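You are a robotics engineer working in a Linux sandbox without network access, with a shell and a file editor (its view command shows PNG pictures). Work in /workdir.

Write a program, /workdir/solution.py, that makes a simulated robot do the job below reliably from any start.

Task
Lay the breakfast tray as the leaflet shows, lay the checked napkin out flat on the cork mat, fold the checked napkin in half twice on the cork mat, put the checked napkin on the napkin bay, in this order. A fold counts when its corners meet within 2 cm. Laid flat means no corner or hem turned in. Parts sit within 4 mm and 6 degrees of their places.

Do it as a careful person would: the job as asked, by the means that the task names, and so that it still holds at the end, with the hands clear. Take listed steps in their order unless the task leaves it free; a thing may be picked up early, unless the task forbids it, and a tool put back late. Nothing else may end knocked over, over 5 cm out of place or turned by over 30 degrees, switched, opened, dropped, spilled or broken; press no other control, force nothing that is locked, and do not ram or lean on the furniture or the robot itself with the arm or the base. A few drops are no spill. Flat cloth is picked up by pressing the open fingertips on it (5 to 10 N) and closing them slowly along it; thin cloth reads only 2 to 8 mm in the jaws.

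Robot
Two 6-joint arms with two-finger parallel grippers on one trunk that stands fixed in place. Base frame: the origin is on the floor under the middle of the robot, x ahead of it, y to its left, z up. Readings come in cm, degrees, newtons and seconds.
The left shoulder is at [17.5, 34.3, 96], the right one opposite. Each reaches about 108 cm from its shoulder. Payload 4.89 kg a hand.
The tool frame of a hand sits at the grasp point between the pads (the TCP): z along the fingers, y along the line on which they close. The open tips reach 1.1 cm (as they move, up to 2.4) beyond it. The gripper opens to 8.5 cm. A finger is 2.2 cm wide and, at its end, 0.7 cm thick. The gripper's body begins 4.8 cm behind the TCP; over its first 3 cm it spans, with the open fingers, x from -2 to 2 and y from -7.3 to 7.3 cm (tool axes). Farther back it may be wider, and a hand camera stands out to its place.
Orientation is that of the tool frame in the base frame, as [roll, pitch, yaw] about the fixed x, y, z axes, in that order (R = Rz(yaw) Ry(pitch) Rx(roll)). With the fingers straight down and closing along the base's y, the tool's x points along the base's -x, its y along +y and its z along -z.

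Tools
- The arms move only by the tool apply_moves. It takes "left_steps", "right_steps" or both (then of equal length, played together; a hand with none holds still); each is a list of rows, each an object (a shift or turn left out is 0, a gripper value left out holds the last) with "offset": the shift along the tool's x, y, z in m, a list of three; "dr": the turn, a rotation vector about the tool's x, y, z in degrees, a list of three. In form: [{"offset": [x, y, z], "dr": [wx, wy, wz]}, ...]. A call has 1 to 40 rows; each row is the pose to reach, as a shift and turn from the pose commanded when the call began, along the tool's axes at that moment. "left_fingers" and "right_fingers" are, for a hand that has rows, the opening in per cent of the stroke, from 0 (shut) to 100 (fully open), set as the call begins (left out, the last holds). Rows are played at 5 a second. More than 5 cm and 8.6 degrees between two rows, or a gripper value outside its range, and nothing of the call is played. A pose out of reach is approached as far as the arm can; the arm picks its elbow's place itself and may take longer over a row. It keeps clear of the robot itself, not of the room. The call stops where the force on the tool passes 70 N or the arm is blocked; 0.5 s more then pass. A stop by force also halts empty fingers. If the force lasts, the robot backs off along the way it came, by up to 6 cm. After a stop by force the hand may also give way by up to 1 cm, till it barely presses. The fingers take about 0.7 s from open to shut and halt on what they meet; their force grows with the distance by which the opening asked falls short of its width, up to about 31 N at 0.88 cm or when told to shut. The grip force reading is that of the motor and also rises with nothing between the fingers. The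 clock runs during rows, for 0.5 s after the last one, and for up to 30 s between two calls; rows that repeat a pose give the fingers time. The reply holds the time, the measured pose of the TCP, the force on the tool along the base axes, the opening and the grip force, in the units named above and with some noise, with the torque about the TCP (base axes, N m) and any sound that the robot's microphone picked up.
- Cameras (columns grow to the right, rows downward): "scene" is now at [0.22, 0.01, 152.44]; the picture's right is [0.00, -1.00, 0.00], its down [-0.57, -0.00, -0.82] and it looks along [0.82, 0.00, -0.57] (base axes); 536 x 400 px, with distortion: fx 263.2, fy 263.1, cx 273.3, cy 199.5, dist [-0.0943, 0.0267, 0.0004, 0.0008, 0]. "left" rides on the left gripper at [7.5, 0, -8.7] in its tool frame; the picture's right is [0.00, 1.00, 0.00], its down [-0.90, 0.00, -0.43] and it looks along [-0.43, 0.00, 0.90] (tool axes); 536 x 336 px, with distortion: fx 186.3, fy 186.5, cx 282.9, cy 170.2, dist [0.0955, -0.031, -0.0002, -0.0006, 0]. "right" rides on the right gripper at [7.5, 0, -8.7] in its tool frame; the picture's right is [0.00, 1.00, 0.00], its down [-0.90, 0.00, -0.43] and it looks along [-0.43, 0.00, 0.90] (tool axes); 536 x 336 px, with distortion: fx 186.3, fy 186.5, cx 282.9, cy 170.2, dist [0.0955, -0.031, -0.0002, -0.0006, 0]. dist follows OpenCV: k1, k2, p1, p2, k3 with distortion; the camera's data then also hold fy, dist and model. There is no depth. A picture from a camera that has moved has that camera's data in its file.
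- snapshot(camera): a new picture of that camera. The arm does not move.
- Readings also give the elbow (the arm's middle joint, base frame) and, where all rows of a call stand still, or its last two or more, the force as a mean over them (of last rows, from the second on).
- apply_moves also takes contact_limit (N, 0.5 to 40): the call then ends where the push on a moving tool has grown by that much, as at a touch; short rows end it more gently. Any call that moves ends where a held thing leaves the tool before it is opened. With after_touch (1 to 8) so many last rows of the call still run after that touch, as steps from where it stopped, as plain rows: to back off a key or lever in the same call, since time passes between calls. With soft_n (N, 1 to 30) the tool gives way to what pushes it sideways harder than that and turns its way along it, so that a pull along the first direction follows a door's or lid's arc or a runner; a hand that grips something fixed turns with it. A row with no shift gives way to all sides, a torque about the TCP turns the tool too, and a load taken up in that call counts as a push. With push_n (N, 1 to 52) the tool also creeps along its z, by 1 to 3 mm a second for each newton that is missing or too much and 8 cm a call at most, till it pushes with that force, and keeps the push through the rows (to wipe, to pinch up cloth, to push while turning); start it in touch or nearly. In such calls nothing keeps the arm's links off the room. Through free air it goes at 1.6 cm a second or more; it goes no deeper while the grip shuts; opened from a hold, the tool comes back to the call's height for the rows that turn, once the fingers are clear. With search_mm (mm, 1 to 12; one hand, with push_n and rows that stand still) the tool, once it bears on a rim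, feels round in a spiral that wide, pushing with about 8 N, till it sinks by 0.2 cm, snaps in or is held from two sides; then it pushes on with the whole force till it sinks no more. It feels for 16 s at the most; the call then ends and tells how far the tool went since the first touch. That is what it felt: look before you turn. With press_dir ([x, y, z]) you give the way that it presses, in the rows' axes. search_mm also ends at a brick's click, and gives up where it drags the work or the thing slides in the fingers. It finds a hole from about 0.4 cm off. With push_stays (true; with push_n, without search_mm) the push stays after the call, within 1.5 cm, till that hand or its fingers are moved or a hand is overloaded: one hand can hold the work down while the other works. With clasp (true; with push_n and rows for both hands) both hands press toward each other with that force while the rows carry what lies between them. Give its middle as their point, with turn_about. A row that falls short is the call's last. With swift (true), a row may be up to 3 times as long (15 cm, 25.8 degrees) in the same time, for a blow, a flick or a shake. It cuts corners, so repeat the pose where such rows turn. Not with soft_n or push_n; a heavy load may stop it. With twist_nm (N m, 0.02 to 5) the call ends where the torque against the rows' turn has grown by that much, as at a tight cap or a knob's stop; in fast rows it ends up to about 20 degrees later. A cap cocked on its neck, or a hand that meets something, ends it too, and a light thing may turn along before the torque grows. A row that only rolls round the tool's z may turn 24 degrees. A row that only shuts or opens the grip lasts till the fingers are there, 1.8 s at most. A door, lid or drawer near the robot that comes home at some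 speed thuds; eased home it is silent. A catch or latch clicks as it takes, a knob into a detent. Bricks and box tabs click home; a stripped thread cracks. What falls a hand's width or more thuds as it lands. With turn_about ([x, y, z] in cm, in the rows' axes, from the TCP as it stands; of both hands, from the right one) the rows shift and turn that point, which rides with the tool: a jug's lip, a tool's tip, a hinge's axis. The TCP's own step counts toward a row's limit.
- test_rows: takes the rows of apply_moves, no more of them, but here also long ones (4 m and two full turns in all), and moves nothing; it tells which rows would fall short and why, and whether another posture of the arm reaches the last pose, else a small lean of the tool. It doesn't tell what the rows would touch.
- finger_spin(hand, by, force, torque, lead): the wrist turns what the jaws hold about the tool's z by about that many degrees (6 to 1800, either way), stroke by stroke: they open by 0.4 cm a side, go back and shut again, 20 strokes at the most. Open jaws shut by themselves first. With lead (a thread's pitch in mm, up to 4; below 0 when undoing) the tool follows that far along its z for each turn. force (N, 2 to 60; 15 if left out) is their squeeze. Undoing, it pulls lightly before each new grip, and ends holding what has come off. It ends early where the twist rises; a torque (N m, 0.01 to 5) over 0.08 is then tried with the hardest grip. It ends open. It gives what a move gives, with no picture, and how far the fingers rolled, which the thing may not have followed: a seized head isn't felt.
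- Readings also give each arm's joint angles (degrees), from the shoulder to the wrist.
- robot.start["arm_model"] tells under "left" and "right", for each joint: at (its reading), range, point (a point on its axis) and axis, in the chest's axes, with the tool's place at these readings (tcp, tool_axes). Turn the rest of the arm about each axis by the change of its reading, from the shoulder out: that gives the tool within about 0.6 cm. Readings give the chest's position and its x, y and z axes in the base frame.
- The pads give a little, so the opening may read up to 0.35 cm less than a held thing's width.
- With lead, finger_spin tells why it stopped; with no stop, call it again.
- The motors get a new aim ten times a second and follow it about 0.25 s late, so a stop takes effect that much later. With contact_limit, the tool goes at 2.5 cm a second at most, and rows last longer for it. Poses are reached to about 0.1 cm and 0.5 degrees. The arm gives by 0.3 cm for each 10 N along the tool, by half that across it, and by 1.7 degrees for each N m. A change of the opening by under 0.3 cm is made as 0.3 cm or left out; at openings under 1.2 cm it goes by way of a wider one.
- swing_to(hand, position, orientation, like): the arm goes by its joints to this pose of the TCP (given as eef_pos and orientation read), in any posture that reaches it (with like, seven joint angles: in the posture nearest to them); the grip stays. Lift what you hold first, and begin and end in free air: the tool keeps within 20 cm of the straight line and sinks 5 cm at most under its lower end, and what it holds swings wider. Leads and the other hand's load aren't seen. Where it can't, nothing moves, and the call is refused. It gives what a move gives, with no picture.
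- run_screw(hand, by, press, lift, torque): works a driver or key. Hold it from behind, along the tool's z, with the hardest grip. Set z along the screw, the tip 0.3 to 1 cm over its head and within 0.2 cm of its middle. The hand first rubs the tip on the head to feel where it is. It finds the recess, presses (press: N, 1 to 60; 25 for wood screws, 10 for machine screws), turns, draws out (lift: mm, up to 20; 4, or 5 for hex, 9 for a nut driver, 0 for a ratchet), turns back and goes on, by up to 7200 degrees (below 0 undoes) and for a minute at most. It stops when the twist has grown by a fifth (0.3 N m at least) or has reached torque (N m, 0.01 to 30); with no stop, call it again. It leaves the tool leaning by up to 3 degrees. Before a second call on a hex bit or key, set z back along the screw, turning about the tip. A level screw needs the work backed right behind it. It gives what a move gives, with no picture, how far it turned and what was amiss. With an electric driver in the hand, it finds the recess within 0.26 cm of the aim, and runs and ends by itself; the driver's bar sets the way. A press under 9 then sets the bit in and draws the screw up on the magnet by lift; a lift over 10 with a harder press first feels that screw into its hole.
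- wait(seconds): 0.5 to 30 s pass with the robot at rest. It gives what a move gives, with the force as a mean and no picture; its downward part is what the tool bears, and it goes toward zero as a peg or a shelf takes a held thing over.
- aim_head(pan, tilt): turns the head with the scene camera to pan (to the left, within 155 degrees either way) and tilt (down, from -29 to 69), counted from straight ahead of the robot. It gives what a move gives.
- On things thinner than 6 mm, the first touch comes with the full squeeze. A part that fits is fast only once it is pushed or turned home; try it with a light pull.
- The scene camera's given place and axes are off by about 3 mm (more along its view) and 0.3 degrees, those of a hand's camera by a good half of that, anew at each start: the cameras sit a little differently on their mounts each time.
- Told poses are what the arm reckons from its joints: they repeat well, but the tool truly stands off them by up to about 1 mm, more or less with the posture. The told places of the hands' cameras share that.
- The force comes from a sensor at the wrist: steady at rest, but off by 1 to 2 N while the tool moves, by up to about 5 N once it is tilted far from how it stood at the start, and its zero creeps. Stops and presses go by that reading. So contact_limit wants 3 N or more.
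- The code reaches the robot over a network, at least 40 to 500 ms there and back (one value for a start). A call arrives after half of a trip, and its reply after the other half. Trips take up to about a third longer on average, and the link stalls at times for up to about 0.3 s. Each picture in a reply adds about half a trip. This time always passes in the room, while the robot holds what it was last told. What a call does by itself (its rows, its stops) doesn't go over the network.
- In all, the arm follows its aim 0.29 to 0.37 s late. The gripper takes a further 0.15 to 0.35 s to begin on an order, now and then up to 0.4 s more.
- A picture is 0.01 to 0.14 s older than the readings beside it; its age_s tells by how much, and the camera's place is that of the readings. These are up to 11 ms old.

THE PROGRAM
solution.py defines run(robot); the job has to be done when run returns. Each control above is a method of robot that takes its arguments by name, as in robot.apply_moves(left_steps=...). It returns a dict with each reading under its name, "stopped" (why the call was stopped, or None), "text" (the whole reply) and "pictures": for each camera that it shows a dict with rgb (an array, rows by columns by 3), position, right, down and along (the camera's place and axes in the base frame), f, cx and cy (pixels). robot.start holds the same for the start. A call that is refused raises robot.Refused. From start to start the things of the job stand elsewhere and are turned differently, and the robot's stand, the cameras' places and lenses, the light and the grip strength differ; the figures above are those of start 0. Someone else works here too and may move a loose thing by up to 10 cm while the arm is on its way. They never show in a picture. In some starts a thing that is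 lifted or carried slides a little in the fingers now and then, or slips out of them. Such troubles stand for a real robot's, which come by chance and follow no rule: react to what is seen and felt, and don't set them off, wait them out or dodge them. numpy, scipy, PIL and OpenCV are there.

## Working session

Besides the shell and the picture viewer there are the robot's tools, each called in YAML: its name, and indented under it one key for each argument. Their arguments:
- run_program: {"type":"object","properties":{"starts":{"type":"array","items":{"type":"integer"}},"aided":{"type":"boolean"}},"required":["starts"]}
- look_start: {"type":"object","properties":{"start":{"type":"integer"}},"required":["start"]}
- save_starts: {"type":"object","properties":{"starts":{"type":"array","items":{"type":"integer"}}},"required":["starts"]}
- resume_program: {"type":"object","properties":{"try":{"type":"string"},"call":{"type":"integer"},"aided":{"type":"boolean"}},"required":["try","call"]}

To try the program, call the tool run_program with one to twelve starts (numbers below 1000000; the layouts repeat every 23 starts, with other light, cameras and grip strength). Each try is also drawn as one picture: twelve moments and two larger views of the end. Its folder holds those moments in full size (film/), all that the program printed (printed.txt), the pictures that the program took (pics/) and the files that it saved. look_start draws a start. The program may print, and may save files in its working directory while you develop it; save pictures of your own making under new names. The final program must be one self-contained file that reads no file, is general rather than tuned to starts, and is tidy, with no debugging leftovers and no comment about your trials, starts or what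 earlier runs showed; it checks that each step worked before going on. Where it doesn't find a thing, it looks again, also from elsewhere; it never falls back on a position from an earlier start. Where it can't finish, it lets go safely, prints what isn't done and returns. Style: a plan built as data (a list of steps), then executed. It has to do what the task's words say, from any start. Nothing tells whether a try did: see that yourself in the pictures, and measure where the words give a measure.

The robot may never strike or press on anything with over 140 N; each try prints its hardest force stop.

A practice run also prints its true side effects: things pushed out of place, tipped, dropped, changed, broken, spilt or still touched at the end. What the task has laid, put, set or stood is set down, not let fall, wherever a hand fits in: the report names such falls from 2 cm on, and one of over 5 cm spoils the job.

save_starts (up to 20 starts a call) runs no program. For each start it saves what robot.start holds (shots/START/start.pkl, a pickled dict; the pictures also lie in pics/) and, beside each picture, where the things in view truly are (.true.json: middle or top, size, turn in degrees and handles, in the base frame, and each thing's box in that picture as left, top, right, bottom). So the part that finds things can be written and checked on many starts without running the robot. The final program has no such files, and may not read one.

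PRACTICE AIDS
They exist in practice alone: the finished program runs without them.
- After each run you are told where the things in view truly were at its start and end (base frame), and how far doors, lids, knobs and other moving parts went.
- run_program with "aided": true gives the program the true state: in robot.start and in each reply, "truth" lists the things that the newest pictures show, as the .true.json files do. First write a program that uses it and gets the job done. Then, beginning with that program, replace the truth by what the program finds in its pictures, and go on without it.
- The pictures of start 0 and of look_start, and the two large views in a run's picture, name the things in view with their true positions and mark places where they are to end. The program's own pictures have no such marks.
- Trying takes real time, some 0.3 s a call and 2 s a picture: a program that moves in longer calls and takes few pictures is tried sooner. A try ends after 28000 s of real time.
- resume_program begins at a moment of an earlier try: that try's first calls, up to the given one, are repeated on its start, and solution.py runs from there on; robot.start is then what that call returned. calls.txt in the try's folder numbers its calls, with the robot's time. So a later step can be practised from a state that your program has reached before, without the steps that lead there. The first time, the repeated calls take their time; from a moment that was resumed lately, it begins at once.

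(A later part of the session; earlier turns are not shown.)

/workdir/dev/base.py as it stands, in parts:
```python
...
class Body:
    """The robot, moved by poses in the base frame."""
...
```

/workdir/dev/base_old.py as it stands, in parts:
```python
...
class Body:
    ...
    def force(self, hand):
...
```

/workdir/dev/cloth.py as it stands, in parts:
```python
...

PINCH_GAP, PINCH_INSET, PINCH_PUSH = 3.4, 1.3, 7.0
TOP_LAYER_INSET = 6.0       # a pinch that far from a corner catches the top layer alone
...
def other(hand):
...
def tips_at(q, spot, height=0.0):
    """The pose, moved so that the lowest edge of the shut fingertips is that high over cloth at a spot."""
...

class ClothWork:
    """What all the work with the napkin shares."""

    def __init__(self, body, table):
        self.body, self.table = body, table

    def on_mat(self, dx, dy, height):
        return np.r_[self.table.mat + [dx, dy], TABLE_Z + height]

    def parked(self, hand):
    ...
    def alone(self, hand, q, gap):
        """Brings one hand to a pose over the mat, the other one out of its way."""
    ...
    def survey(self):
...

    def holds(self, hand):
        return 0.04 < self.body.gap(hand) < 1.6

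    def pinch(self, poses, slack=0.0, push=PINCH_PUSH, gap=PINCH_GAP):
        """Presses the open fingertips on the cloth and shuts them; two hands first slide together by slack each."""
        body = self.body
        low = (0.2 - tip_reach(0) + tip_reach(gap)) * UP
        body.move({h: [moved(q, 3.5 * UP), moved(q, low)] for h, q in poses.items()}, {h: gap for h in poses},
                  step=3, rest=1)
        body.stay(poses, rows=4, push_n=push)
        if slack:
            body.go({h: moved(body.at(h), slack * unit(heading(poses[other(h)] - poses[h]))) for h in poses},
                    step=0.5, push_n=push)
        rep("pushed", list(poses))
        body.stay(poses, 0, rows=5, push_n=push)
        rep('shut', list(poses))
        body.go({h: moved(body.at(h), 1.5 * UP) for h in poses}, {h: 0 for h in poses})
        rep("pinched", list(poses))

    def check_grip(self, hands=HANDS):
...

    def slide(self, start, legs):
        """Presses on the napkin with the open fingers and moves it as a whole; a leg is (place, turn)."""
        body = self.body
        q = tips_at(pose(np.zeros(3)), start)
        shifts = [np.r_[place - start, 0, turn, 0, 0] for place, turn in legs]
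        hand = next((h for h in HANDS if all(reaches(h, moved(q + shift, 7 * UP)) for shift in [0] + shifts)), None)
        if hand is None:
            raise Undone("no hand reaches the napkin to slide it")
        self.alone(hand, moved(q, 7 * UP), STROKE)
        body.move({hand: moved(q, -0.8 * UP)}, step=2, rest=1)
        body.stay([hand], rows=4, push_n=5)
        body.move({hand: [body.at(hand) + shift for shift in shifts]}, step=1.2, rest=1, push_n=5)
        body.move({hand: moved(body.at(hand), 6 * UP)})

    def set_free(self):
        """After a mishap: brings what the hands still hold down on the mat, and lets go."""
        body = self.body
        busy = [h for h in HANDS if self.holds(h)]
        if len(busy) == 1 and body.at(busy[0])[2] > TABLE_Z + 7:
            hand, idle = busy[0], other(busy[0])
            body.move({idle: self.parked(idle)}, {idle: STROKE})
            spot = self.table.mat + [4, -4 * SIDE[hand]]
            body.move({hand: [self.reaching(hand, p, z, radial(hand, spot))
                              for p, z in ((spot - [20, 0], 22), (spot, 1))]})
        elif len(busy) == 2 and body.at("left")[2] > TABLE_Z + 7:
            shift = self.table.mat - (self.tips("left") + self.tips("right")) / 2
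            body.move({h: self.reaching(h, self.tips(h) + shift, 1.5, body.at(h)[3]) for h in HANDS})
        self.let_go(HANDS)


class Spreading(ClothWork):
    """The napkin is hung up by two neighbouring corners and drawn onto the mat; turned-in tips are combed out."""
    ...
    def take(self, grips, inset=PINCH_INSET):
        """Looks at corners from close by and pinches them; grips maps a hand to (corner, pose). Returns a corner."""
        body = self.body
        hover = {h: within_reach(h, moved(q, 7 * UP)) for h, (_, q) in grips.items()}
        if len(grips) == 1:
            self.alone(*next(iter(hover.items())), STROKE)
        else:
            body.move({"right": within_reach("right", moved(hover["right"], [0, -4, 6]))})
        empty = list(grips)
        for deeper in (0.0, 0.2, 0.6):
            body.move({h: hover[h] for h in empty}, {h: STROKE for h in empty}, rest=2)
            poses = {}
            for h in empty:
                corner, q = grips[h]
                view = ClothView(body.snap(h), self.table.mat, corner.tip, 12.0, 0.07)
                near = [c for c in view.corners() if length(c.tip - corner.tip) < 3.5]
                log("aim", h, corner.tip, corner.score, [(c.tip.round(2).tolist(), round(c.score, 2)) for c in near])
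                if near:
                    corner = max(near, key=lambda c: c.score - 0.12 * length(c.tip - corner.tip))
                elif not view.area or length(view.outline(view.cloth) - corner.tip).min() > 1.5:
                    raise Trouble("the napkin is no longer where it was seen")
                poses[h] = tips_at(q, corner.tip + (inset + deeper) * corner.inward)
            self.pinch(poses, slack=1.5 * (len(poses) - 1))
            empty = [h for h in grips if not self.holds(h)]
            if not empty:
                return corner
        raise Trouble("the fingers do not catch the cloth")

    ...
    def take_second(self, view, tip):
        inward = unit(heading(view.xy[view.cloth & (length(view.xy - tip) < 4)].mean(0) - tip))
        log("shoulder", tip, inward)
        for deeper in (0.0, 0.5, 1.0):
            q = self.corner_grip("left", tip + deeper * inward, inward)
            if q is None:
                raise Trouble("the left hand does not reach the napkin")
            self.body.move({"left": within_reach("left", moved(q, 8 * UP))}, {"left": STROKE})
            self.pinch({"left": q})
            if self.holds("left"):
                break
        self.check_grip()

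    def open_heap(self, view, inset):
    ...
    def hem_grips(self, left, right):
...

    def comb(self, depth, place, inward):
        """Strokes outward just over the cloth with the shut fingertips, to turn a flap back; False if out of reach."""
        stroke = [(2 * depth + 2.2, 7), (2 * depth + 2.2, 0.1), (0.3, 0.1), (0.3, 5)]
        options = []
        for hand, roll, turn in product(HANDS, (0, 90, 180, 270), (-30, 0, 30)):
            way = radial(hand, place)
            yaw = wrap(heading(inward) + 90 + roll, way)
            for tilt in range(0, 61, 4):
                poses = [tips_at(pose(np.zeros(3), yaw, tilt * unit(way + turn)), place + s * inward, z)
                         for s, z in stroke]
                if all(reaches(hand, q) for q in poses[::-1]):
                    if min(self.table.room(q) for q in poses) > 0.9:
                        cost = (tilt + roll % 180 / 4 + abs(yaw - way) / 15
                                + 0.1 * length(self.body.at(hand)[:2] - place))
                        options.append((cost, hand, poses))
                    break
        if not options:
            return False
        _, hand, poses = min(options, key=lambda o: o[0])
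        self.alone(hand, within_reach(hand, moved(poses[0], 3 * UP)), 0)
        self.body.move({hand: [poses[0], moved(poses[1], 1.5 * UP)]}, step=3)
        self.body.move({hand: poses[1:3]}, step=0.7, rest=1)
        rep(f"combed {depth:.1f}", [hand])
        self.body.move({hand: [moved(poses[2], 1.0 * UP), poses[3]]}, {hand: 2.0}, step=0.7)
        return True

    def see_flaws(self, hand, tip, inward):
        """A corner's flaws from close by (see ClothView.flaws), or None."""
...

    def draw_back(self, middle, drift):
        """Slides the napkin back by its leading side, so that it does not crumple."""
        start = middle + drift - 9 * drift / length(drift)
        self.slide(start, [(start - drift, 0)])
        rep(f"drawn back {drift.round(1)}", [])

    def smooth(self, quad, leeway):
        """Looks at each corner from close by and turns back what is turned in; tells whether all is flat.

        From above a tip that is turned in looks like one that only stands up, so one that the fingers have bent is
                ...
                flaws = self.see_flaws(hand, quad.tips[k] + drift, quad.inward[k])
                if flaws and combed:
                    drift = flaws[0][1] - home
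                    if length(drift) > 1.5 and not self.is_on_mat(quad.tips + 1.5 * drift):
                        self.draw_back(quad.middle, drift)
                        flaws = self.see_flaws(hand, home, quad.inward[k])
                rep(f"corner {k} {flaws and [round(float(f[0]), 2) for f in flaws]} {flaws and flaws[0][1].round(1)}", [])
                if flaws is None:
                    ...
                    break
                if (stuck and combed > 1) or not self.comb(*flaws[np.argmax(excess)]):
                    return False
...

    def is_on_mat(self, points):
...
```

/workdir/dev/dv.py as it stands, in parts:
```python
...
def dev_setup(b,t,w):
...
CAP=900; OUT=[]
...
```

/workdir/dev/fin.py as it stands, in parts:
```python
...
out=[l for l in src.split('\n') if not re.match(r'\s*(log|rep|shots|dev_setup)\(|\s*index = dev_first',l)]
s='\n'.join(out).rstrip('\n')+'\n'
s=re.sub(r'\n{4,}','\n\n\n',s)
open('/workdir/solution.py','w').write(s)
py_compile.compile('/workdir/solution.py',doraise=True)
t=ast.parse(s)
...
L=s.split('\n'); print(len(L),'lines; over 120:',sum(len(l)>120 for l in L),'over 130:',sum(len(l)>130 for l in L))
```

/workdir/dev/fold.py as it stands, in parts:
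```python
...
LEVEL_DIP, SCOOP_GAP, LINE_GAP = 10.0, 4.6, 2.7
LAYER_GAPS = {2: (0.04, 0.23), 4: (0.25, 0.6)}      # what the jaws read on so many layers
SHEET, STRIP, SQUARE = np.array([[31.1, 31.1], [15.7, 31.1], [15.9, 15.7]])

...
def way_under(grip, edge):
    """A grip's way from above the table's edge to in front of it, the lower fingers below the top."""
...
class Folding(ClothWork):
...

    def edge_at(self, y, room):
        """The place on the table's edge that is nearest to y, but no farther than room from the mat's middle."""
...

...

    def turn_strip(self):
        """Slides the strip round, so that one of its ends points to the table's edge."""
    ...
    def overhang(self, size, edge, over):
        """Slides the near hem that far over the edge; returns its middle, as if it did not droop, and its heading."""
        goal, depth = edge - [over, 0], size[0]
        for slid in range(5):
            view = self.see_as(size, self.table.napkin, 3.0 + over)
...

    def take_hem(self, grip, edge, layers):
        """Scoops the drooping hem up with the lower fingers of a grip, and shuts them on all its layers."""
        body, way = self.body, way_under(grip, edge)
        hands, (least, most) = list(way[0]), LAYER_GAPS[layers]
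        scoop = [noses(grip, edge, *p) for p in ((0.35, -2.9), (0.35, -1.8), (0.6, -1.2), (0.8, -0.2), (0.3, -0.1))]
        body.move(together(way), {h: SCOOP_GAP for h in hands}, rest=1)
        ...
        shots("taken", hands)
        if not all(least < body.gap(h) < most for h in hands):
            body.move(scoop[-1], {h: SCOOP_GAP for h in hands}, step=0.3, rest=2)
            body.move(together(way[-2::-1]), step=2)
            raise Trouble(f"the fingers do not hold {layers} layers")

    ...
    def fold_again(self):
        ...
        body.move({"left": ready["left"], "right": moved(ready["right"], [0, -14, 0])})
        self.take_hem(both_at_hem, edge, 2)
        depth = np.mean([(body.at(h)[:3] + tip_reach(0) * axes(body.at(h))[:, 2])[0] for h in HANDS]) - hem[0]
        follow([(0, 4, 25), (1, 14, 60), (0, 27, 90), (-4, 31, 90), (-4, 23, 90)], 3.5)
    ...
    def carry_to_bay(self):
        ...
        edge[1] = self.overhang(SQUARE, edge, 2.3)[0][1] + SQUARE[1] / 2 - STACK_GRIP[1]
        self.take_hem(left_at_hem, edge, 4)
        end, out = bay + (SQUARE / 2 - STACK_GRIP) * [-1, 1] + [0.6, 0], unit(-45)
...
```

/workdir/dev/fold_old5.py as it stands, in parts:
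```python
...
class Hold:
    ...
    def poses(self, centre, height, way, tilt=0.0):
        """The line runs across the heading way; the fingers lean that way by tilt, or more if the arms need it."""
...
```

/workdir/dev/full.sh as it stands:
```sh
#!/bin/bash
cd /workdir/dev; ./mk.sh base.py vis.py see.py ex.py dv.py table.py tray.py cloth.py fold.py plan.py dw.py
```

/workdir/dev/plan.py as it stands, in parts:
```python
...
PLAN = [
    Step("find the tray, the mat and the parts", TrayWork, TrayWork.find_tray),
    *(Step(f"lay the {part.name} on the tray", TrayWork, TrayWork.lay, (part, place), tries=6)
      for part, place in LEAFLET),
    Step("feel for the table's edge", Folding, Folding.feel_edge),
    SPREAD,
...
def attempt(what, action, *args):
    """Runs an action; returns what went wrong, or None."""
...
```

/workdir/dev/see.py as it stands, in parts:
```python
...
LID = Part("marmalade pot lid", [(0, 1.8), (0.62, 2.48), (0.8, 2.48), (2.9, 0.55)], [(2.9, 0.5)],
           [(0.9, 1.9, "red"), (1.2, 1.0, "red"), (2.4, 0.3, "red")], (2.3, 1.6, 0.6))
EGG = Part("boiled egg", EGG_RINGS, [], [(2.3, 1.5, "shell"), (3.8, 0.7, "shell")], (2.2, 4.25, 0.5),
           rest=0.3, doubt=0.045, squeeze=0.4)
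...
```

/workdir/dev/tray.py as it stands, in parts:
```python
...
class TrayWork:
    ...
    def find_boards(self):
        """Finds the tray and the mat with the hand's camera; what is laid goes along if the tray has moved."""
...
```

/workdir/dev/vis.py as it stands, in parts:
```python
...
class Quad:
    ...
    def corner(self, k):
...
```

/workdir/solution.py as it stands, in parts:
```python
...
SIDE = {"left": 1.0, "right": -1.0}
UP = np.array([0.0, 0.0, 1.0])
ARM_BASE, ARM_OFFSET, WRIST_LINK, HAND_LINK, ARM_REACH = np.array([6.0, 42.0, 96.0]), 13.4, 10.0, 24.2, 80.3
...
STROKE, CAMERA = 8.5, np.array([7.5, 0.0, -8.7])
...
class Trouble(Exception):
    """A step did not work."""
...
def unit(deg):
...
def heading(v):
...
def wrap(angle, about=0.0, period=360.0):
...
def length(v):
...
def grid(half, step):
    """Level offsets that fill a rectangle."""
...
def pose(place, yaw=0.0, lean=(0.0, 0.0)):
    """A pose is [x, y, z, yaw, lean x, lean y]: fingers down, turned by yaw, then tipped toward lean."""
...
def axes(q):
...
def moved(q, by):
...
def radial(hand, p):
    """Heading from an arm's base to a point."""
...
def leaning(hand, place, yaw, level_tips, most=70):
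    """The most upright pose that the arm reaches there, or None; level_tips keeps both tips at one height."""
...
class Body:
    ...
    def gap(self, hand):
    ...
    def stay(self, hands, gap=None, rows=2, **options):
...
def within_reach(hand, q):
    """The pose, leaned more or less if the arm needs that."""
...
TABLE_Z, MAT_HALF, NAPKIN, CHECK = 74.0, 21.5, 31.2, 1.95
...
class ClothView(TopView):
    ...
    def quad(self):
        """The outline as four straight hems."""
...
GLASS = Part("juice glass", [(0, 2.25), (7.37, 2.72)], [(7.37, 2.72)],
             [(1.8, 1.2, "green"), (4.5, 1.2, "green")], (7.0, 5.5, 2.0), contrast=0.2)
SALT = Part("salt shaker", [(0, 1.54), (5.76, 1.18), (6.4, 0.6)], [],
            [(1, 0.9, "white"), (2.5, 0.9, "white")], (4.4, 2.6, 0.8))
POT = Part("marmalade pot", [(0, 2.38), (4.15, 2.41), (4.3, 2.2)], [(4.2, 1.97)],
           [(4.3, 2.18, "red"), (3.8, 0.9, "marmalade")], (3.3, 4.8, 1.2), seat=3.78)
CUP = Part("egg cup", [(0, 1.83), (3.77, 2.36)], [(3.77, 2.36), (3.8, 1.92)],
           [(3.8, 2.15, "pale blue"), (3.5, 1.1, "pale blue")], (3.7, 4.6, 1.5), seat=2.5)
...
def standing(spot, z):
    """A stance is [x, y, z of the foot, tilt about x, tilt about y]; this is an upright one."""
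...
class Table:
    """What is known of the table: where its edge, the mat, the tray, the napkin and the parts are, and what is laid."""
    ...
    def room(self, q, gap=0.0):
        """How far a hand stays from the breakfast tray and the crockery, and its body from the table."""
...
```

```bash
cd /workdir/dev; cp cloth.py bk058_cloth.py; cp fold.py bk058_fold.py; python3 - <<'E'
s=open('cloth.py').read()
def rep(a,b):
    global s
    assert s.count(a)==1,(s.count(a),a)
    s=s.replace(a,b)
rep('''class ClothWork:
''','''def spine(hand, q):
    """Points along a hand and its forearm, as seen from above."""
    wrist = (q[:3] - HAND_LINK * axes(q)[:, 2])[:2]
    return np.vstack([np.linspace(q[:2], wrist, 5), np.linspace(wrist, wrist - 30 * unit(radial(hand, wrist)), 7)])


class ClothWork:
''')
rep('''    def holds(self, hand):
        return 0.04 < self.body.gap(hand) < 1.6
''','''    def holds(self, hand, firmly=False):
        """Whether there is cloth in the fingers; firmly takes a whole fold of it, for a mere edge slips out."""
        return (0.135 if firmly else 0.04) < self.body.gap(hand) < 1.6

    def press(self, hands, push, **options):
        """Presses the fingertips down till they bear about that force."""
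        for _ in range(5):
            self.body.stay(hands, rows=4, push_n=push, **options)
            if all(self.body.last[h + "_ft_force"][2] > 0.55 * push for h in hands):
                return
        raise Trouble("the fingertips do not bear on the napkin")

    def press_open(self, hand, q, **options):
        """Sets a wide open hand on the napkin; q is the pose for shut fingertips."""
        self.body.move({hand: moved(q, -1.1 * UP)}, step=2, rest=1)
        self.press([hand], SLIDE_PUSH, **options)
''')
rep('PINCH_GAP, PINCH_INSET, PINCH_PUSH = 3.4, 1.3, 7.0','PINCH_GAP, PINCH_INSET, PINCH_PUSH, SLIDE_PUSH = 3.4, 1.3, 7.0, 6.0')
rep('''        body.stay(poses, rows=4, push_n=push)
        if slack:''','''        self.press(poses, push)
        if slack:''')
rep('''        body.move({hand: moved(q, -0.8 * UP)}, step=2, rest=1)
        body.stay([hand], rows=4, push_n=5)
        body.move({hand: [body.at(hand) + shift for shift in shifts]}, step=1.2, rest=1, push_n=5)
''','''        self.press_open(hand, q)
        body.move({hand: [body.at(hand) + shift for shift in shifts]}, step=1.2, rest=1, push_n=SLIDE_PUSH)
''')
rep('''            empty = [h for h in grips if not self.holds(h)]
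            if not empty:
                return corner
''','''            empty = [h for h in grips if not self.holds(h, firmly=deeper < 0.6)]
            if not empty:
                return corner
            body.stay(empty, PINCH_GAP, rows=3)
''')
rep('''            if self.holds("left"):
                break
        self.check_grip()
''','''            if self.holds("left", firmly=deeper < 1.0):
                break
            self.body.stay(["left"], PINCH_GAP, rows=3)
        self.check_grip()
''')
rep('''    def comb(self, depth, place, inward):
        """Strokes outward just over the cloth with the shut fingertips, to turn a flap back; False if out of reach."""
        stroke =''','''    def steadying(self, hand, middle, stroke):
        """The pose in which a hand holds the napkin down against the other one's stroke and clear of it, or None."""
        busy, options = np.vstack([spine(other(hand), q) for q in stroke]), []
        pull = (stroke[2] - stroke[1])[:2]
        for spot in middle + grid(10, 2.5)[..., :2].reshape(-1, 2):
            q = leaning(hand, np.r_[spot, TABLE_Z + 10], radial(hand, spot), level_tips=True, most=24)
            if q is not None and self.table.room(q := tips_at(q, spot), STROKE) > 2:
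                apart = length(spine(hand, q)[:, None] - busy).min()
                askew = abs(wrap(heading(stroke[1][:2] - spot) - heading(pull)))
                if apart > 20:
                    options.append((min(apart, 25) - askew / 5 - length(q[4:]) / 8, q))
        return max(options, key=lambda o: o[0], default=(0, None))[1]

    def comb(self, middle, depth, place, inward):
        """Strokes outward just over the cloth with the shut fingertips, to turn a flap back; False if out of reach."""
        body = self.body
        stroke =''')
rep('''                        cost = (tilt + roll % 180 / 4 + abs(yaw - way) / 15
                                + 0.1 * length(self.body.at(hand)[:2] - place))
''','''                        cost = tilt + roll % 180 / 4 + abs(yaw - way) / 15 + 2 * SIDE[hand] * (middle - place)[1]
''')
rep('''        self.alone(hand, within_reach(hand, moved(poses[0], 3 * UP)), 0)
        self.body.move({hand: [poses[0], moved(poses[1], 1.5 * UP)]}, step=3)
        self.body.move({hand: poses[1:3]}, step=0.7, rest=1)
        rep(f"combed {depth:.1f}", [hand])
        self.body.move({hand: [moved(poses[2], 1.0 * UP), poses[3]]}, {hand: 2.0}, step=0.7)
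        return True
''','''        helper, hold = other(hand), self.steadying(other(hand), middle, poses)
        self.alone(hand, within_reach(hand, moved(poses[0], 3 * UP)), 0)
        if hold is not None:
            body.move({helper: moved(hold, 7 * UP)}, {helper: STROKE}, rest=1)
            self.press_open(helper, hold, push_stays=True)
        body.move({hand: [poses[0], moved(poses[1], 1.5 * UP)]}, step=3)
        body.move({hand: poses[1:3]}, step=0.7, rest=1)
        rep(f"combed {depth:.1f} {hold is not None}")
        body.move({hand: [moved(poses[2], 1.0 * UP), poses[3]]}, {hand: 2.0}, step=0.7)
        return True
''')
a=s.index('    def draw_back('); b=s.index('    def smooth(')
s=s[:a]+s[b:]
rep('''                if flaws and combed:
                    drift = flaws[0][1] - home
                    if length(drift) > 1.5 and not self.is_on_mat(quad.tips + 1.5 * drift):
                        self.draw_back(quad.middle, drift)
                        flaws = self.see_flaws(hand, home, quad.inward[k])
''','')
rep('not self.comb(*flaws[np.argmax(excess)])','not self.comb(quad.middle + drift, *flaws[np.argmax(excess)])')
# slide is the folding's alone again
a=s.index('    def slide('); b=s.index('    def set_free(')
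slide=s[a:b]; s=s[:a]+s[b:]
open('cloth.py','w').write(s)
s=open('fold.py').read()
rep('    def turn_strip(self):',slide+'    def turn_strip(self):')
rep('''LAYER_GAPS = {2: (0.04, 0.23), 4: (0.25, 0.6)}      # what the jaws read on so many layers
''','''OVERHANG_CHANGES = (0.0, -0.7, 0.4)     # from try to try: a limp hem hangs too steeply, a short one is missed
''')
rep('''    def edge_at(self, y, room):''','''    misses, two_layers = 0, 0.2     # hems not caught in a row; what the jaws read on two layers

    def edge_at(self, y, room):''')
rep('''        goal, depth = edge - [over, 0], size[0]
''','''        goal, depth = edge - [over + OVERHANG_CHANGES[self.misses % 3], 0], size[0]
''')
rep('''    def take_hem(self, grip, edge, layers):
        """Scoops the drooping hem up with the lower fingers of a grip, and shuts them on all its layers."""
        body, way = self.body, way_under(grip, edge)
        hands, (least, most) = list(way[0]), LAYER_GAPS[layers]
''','''    def take_hem(self, grip, edge, least, most):
        """Scoops the drooping hem up with a grip's lower fingers, and shuts them; the opening tells the layers."""
        body, way = self.body, way_under(grip, edge)
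        hands = list(way[0])
''')
rep('''        if not all(least < body.gap(h) < most for h in hands):
''','''        self.misses = 0 if all(least < body.gap(h) < most for h in hands) else self.misses + 1
        if self.misses:
''')
rep('''raise Trouble(f"the fingers do not hold {layers} layers")''','''raise Trouble("the fingers do not hold each layer of the hem once")''')
rep('''        self.take_hem(both_at_hem, edge, 2)
''','''        self.take_hem(both_at_hem, edge, 0.04, 0.23 if self.misses < 2 else 0.27)
        self.two_layers = body.gap("left")
''')
rep('self.take_hem(left_at_hem, edge, 4)','self.take_hem(left_at_hem, edge, min(0.25, self.two_layers + 0.03), 0.6)')
open('fold.py','w').write(s)
E
python3 fin.py; cat > /tmp/h.py <<'E'
import sys; sys.path.insert(0,'/workdir')
import solution as S
from solution import *
class B:
    def __init__(s): s.L=[]
    def move(s,w,*a,**k): s.L.append(w)
    def at(s,h): return pose([50,0,100])
for m in ((85,-7),(85,-12),(85,-17),(85,-2),(85,3),(90,-12)):
    t=Table(); M=np.array(m,float); t.mat=M; t.tray=np.r_[M+[0,34.5],0]
    for part,off,z in ((GLASS,(14.25,39.3),74.6),(SALT,(14.6,29.25),74.6),(CUP,(5.65,39.5),74.6),(POT,(6.05,29.5),74.6)): t.stances[part]=standing(M+off,z)
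    W=Spreading(B(),t); mid=M+[-2.5,-2.5]
    W.alone=lambda h,q,g: R.append((h,q)); W.press_open=lambda h,q,**k: R.append((h,q))
    for k,d in enumerate(([1,1],[-1,1],[-1,-1],[1,-1])):
        d=np.array(d); out=[]
        for place,inw in ((mid+15.6*d,-d/2**.5),(mid+d*[15.6,9],-d*[1,0]),(mid+d*[9,15.6],-d*[0,1])):
            R=[]; ok=W.comb(mid,1.5,place,inw.astype(float))
            out.append('none' if not ok else f"{R[0][0][0]} yaw{R[0][1][3]:4.0f} lean{length(R[0][1][4:]):3.0f} hold "+(f"{(R[1][1][:2]-mid).round().astype(int)} l{length(R[1][1][4:]):2.0f} d{length(spine(*R[1])[:,None]-spine(*R[0])).min():.0f}" if len(R)>1 else 'NO'))
        print(m,k,' | '.join(out))
E
time python3 /tmp/h.py
```

```text
unused ['_']
undefined []
1784 lines; over 120: 0 over 130: 0
(85, -7) 0 l yaw -45 lean 24 hold NO | l yaw -90 lean 28 hold NO | l yaw  -0 lean 14 hold NO
(85, -7) 1 l yaw  45 lean  0 hold NO | l yaw -90 lean  0 hold NO | l yaw  -0 lean  0 hold NO
(85, -7) 2 r yaw -45 lean  0 hold NO | r yaw  90 lean  0 hold NO | r yaw  -0 lean  0 hold NO
(85, -7) 3 r yaw  45 lean  8 hold NO | r yaw  90 lean 12 hold NO | r yaw   0 lean  0 hold NO
(85, -12) 0 l yaw -45 lean 28 hold NO | l yaw -90 lean 36 hold NO | l yaw   0 lean 22 hold NO
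(85, -12) 1 l yaw  45 lean  0 hold NO | l yaw -90 lean  0 hold NO | l yaw  -0 lean  0 hold NO
(85, -12) 2 r yaw -45 lean  0 hold NO | r yaw  90 lean  0 hold NO | r yaw   0 lean  0 hold NO
(85, -12) 3 r yaw  45 lean  8 hold NO | r yaw  90 lean  8 hold NO | r yaw   0 lean  0 hold NO
(85, -17) 0 l yaw -45 lean 36 hold NO | l yaw -90 lean 48 hold NO | l yaw   0 lean 26 hold NO
(85, -17) 1 l yaw  45 lean  0 hold NO | l yaw -90 lean  0 hold NO | l yaw   0 lean  0 hold NO
(85, -17) 2 r yaw -45 lean  0 hold NO | r yaw  90 lean  0 hold NO | r yaw  -0 lean  0 hold NO
(85, -17) 3 r yaw  45 lean  4 hold NO | r yaw  90 lean  8 hold NO | r yaw   0 lean  0 hold NO
(85, -2) 0 l yaw -45 lean 20 hold NO | l yaw -90 lean 24 hold NO | l yaw   0 lean 10 hold NO
(85, -2) 1 l yaw  45 lean  0 hold NO | l yaw -90 lean  0 hold NO | l yaw  -0 lean  0 hold NO
(85, -2) 2 r yaw -45 lean  0 hold NO | r yaw  90 lean  0 hold NO | r yaw  -0 lean  0 hold NO
(85, -2) 3 r yaw  45 lean 12 hold NO | r yaw  90 lean 16 hold NO | r yaw   0 lean  0 hold NO
(85, 3) 0 l yaw -45 lean 16 hold NO | l yaw -90 lean 20 hold NO | l yaw  -0 lean  4 hold NO
(85, 3) 1 l yaw  45 lean  0 hold NO | l yaw -90 lean  0 hold NO | l yaw   0 lean  0 hold NO
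(85, 3) 2 r yaw -45 lean  0 hold NO | r yaw  90 lean  0 hold NO | r yaw  -0 lean  0 hold NO
(85, 3) 3 r yaw  45 lean 16 hold NO | r yaw  90 lean 20 hold NO | r yaw   0 lean  6 hold NO
(90, -12) 0 l yaw -45 lean 44 hold NO | r yaw  90 lean 36 hold NO | l yaw   0 lean 32 hold NO
(90, -12) 1 l yaw  45 lean  0 hold NO | l yaw -90 lean  0 hold NO | l yaw  -0 lean  0 hold NO
(90, -12) 2 r yaw -45 lean  0 hold NO | r yaw  90 lean  0 hold NO | r yaw   0 lean  0 hold NO
(90, -12) 3 r yaw  45 lean 20 hold NO | r yaw  90 lean 20 hold NO | r yaw  -0 lean  8 hold NO
real	0m19.833s
user	0m19.321s
sys	0m0.120s
```

```bash
cd /workdir/dev; sed -i 's/self.table.room(q := tips_at(q, spot), STROKE) > 2:/self.table.room(q := tips_at(q, spot), STROKE) > 1:/' cloth.py; python3 fin.py; time python3 /tmp/h.py
```

```text
unused ['_']
undefined []
1784 lines; over 120: 0 over 130: 0
(85, -7) 0 l yaw -45 lean 24 hold [-10 -10] l 0 d31 | l yaw -90 lean 28 hold [-10 -10] l 0 d25 | l yaw  -0 lean 14 hold [ 10 -10] l 0 d20
(85, -7) 1 l yaw  45 lean  0 hold [ 10 -10] l 0 d27 | l yaw -90 lean  0 hold [ 10 -10] l 0 d24 | l yaw  -0 lean  0 hold [-10 -10] l 0 d20
(85, -7) 2 r yaw -45 lean  0 hold [8 7] l12 d26 | r yaw  90 lean  0 hold [10 10] l14 d26 | r yaw  -0 lean  0 hold [-10  10] l 0 d20
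(85, -7) 3 r yaw  45 lean  8 hold [-10  10] l 0 d26 | r yaw  90 lean 12 hold [-10  10] l 0 d22 | r yaw   0 lean  0 hold [ 8 10] l 8 d20
(85, -12) 0 l yaw -45 lean 28 hold [-10 -10] l 0 d29 | l yaw -90 lean 36 hold [-10 -10] l 0 d26 | l yaw   0 lean 22 hold [ 10 -10] l 0 d20
(85, -12) 1 l yaw  45 lean  0 hold [ 10 -10] l 0 d26 | l yaw -90 lean  0 hold [ 10 -10] l 0 d23 | l yaw  -0 lean  0 hold [-10 -10] l 0 d20
(85, -12) 2 r yaw -45 lean  0 hold [8 7] l18 d27 | r yaw  90 lean  0 hold [ 8 10] l14 d25 | r yaw   0 lean  0 hold [-10  10] l 0 d20
(85, -12) 3 r yaw  45 lean  8 hold [-10  10] l 0 d24 | r yaw  90 lean  8 hold [-10  10] l 0 d23 | r yaw   0 lean  0 hold [ 8 10] l14 d20
(85, -17) 0 l yaw -45 lean 36 hold [-10 -10] l 0 d30 | l yaw -90 lean 48 hold [-10 -10] l 0 d26 | l yaw   0 lean 26 hold [ 10 -10] l 0 d20
(85, -17) 1 l yaw  45 lean  0 hold [ 10 -10] l 0 d25 | l yaw -90 lean  0 hold [ 10 -10] l 0 d22 | l yaw   0 lean  0 hold [-10 -10] l 0 d20
(85, -17) 2 r yaw -45 lean  0 hold [8 7] l24 d27 | r yaw  90 lean  0 hold [ 8 10] l20 d26 | r yaw  -0 lean  0 hold [-10  10] l 0 d20
(85, -17) 3 r yaw  45 lean  4 hold [-10  10] l 0 d24 | r yaw  90 lean  8 hold [-10  10] l 0 d21 | r yaw   0 lean  0 hold [ 8 10] l20 d20
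(85, -2) 0 l yaw -45 lean 20 hold [-10 -10] l 0 d31 | l yaw -90 lean 24 hold [-10 -10] l 0 d25 | l yaw   0 lean 10 hold [ 10 -10] l 2 d20
(85, -2) 1 l yaw  45 lean  0 hold [ 8 -8] l 0 d25 | l yaw -90 lean  0 hold [ 10 -10] l 2 d24 | l yaw  -0 lean  0 hold [-10 -10] l 0 d20
(85, -2) 2 r yaw -45 lean  0 hold [8 7] l 6 d26 | r yaw  90 lean  0 hold [10 10] l10 d26 | r yaw  -0 lean  0 hold [-10  10] l 0 d20
(85, -2) 3 r yaw  45 lean 12 hold [-10  10] l 0 d25 | r yaw  90 lean 16 hold [-10  10] l 0 d22 | r yaw   0 lean  0 hold [ 8 10] l 4 d20
(85, 3) 0 l yaw -45 lean 16 hold [-10 -10] l 0 d30 | l yaw -90 lean 20 hold [-10  -8] l 0 d26 | l yaw  -0 lean  4 hold [  8 -10] l 0 d20
(85, 3) 1 l yaw  45 lean  0 hold [ 8 -7] l 2 d25 | l yaw -90 lean  0 hold [ 10 -10] l 6 d25 | l yaw   0 lean  0 hold [-10 -10] l 0 d20
(85, 3) 2 r yaw -45 lean  0 hold [8 7] l 2 d25 | r yaw  90 lean  0 hold [10 10] l 4 d25 | r yaw  -0 lean  0 hold [-10  10] l 0 d20
(85, 3) 3 r yaw  45 lean 16 hold [-10  10] l 0 d25 | r yaw  90 lean 20 hold [-10  10] l 0 d21 | r yaw   0 lean  6 hold [10 10] l 4 d20
(90, -12) 0 l yaw -45 lean 44 hold [-10 -10] l 0 d29 | r yaw  90 lean 36 hold NO | l yaw   0 lean 32 hold [  8 -10] l 2 d20
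(90, -12) 1 l yaw  45 lean  0 hold [  8 -10] l 2 d25 | l yaw -90 lean  0 hold [ 10 -10] l 8 d23 | l yaw  -0 lean  0 hold [-10 -10] l 0 d20
(90, -12) 2 r yaw -45 lean  0 hold [5 7] l24 d25 | r yaw  90 lean  0 hold [ 5 10] l20 d24 | r yaw   0 lean  0 hold [-10  10] l 0 d20
(90, -12) 3 r yaw  45 lean 20 hold [-10  10] l 0 d25 | r yaw  90 lean 20 hold [-10  10] l 0 d22 | r yaw  -0 lean  8 hold [-5 10] l 0 d21
real	0m19.912s
user	0m19.758s
sys	0m0.067s
```

```bash
cd /workdir/dev; python3 - <<'E'
s=open('cloth.py').read()
a='''        for _ in range(5):
            self.body.stay(hands, rows=4, push_n=push, **options)
            if all(self.body.last[h + "_ft_force"][2] > 0.55 * push for h in hands):
                return
        raise Trouble("the fingertips do not bear on the napkin")
'''
b='''        body = self.body
        for _ in range(5):
            body.stay(hands, rows=4, push_n=push, **options)
            if all(-axes(body.at(h))[:, 2] @ body.last[h + "_ft_force"] > 0.55 * push for h in hands):
                break
'''
assert a in s; open('cloth.py','w').write(s.replace(a,b))
E
python3 fin.py; grep -B6 -A3 "fell short" ../runs/058_start327/log.txt | sed 's/\[\[[0-9.]*,.*//' | cut -c1-330; grep -B5 "no corner" ../runs/058_start32[18]/log.txt | cut -c1-330
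```

```text
unused ['_']
undefined []
1784 lines; over 120: 0 over 130: 0
[731.8 c352] drawn out: r [94.9,-22.0,78.9,45.1,1.8,0.5] F[-0.1,0.1,-0.2] g0.27/26.1 
[734.5 c354] drawn 272.47 22.4 P 0.96 0 1 16.71 [('W', [93.1, -4.9], np.float64(0.87), 17), ('R', [80.5, -4.4], np.float64(0.8), 23), ('P', [96.3, -27.0], np.float64(0.31), 5), ('P', [100.2, -21.9], np.float64(0.27), 5)]
[748.1 c357] drawn out: r [95.0,-22.0,79.1,-134.7,1.8,0.5] F[0.0,-0.1,-0.1] g0.27/25.5 
[750.8 c359] drawn 277.42 24.81 P 0.96 0 1 18.83 [('W', [77.4, -26.7], np.float64(0.81), 18), ('R', [70.2, -18.7], np.float64(0.8), 25), ('P', [89.3, -9.0], np.float64(0.6), 14), ('P', [80.7, -26.9], np.float64(0.5), 15)]
[750.8 c359] shoulder [77.5, -15.0] [0.39, -0.92]
[755.0 c361]    SHORT {'left': ([78.2, -16.1, 76.7, 22.9, 3.7, 1.6], [78.2, -16.1, 80.6, 23.1, 4.1, 1.3])} ['left hand out of reach, approached as far as the arm can: row 2 (row 2: the arm would meet the other arm; short by 0.4 cm and 0.0 degrees)', "left joints allow a turn about the tool's z of: [220.0, -120.0]"]
[755.0 c361] TROUBLE the arm fell short
[758.5 c363] let go: l [77.7,-16.3,87.6,22.8,7.4,-1.2] F[0.4,-0.9,-0.4] g3.04/0.2 | r [94.8,-22.0,86.0,-134.7,2.3,0.5] F[0.0,-0.1,0.0] g2.99/0.0 
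[767.8 c366] survey 306:  
[767.8 c366] quad
../runs/058_start321/log.txt-[371.4 c174] shut: r [91.3,-7.5,76.6,72.5,3.6,11.1] F[0.4,-0.6,7.3] g0.19/30.9 [[72.9,-0.9,74.9],[72.4,2.2,74.1],[73.0,-4.6,74.1],[88.3,-0.2,75.3]] 0.24
../runs/058_start321/log.txt-[372.4 c175] pinched: r [91.2,-7.5,77.6,72.5,3.3,11.1] F[0.4,-0.9,-0.8] g0.19/31.3 [[72.8,-0.9,75.0],[72.4,2.2,74.1],[73.0,-4.6,74.1],[88.2,-0.1,75.1]] 0.24
../runs/058_start321/log.txt-[381.3 c177] drawn out: r [95.2,-17.3,79.0,44.8,4.0,1.0] F[-0.6,0.6,-0.7] g0.19/30.4 [[77.0,-5.9,74.1],[71.8,-2.5,75.0],[80.1,-7.1,74.3],[96.2,-12.0,75.8]] 0.34
../runs/058_start321/log.txt-[384.5 c179] drawn 336.28 27.54 R 0.47 0 0 21.69 [('W', [82.5, -18.3], np.float64(0.37), 13), ('P', [96.2, -22.2], np.float64(0.32), 5), ('R', [99.1, -16.7], np.float64(0.26), 4), ('P', [95.9, -19.5], np.float64(0.16), 2)]
../runs/058_start321/log.txt-[389.7 c182] let go: r [94.9,-17.6,84.4,45.0,4.6,3.3] F[-0.6,-0.3,-1.0] g3.0/0.1 [[77.0,-5.9,74.1],[71.8,-2.5,75.0],[80.1,-7.1,74.2],[96.4,-11.3,75.5]] 0.35
../runs/058_start321/log.txt:[389.7 c182] TROUBLE no corner of the napkin is within reach
--
../runs/058_start328/log.txt-[423.2 c217] shut: r [80.9,-22.9,76.5,-46.6,-0.1,-0.3] F[-1.4,0.3,7.0] g0.35/4.1 [[86.7,-14.2,74.1],[76.5,-9.2,76.4],[78.5,-4.2,74.1],[78.1,-20.6,74.0]] 0.28
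../runs/058_start328/log.txt-[424.7 c218] pinched: r [80.9,-22.9,77.6,-46.6,-0.3,-0.3] F[-0.6,0.3,0.0] g0.2/25.0 [[86.7,-14.1,74.1],[76.4,-9.2,76.3],[78.5,-4.2,74.1],[78.3,-20.5,74.1]] 0.28
../runs/058_start328/log.txt-[435.2 c220] drawn out: r [99.7,-26.9,79.1,44.9,10.0,1.7] F[-0.6,0.0,-0.1] g0.2/24.9 [[85.9,-6.9,75.0],[72.0,-14.4,75.2],[83.6,-17.6,76.5],[98.1,-20.1,74.1]] 0.49
../runs/058_start328/log.txt-[437.9 c222] drawn 514.66 30.28 R 0.96 0 0 24.3 [('W', [86.7, -6.9], np.float64(0.62), 24), ('P', [105.5, -20.8], np.float64(0.54), 9), ('P', [79.2, -29.0], np.float64(0.52), 20), ('R', [106.3, -27.4], np.float64(0.47), 7)]
../runs/058_start328/log.txt-[443.6 c225] let go: r [98.8,-27.9,84.5,44.8,8.4,8.5] F[-1.0,-0.3,0.4] g2.99/0.0 [[85.9,-6.9,75.0],[72.0,-14.5,75.2],[83.6,-17.7,76.5],[97.9,-20.1,74.2]] 0.49
../runs/058_start328/log.txt:[443.6 c225] TROUBLE no corner of the napkin is within reach
```

```bash
cd /workdir/dev; cat > x6.py <<'E'

# experiment: spread three times, then fold
def run(robot):
    body, table = Body(robot), Table()
    w = {kind: kind(body, table) for kind in (TrayWork, Spreading, Folding)}
    dev_setup(body, table, w)
    global CAP; CAP=720
    try:
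        w[TrayWork].find_boards()
        M=table.mat
        for part,off,z in ((GLASS,(14.25,39.3),74.6),(SALT,(14.6,29.25),74.6),(CUP,(5.65,39.5),74.6),(POT,(6.05,29.5),74.6),(LID,(6.05,29.5),78.4),(EGG,(5.65,39.5),77.1)):
            table.stances[part]=standing(M+off,z)
        S,F=w[Spreading],w[Folding]
        attempt("edge",F.feel_edge)
        while True:
            if attempt("spread", S.spread): return
            rep("DONE lay the napkin out flat", [])
            if body.last['t']>370: break
            q=S.survey().quad(); g=S.hem_grips(q.corner(1),q.corner(2))
            if g is None or attempt("relay", S.lay_by_hem, g): S.set_free()
        for st in PLAN[9:]:
            if st.worker is TrayWork: continue
            for t in range(3):
                m=attempt(st.what,st.action,F)
                if m is None: rep("DONE "+st.what,[]); break
                attempt("let go",F.set_free)
                if isinstance(m,Undone): break
            if m is not None: break
        attempt('park',body.park)
    except Cut: print('cut')
E
./mk.sh base.py vis.py see.py ex.py dv.py table.py tray.py cloth.py fold.py plan.py x6.py
```

```text
(no output)
```

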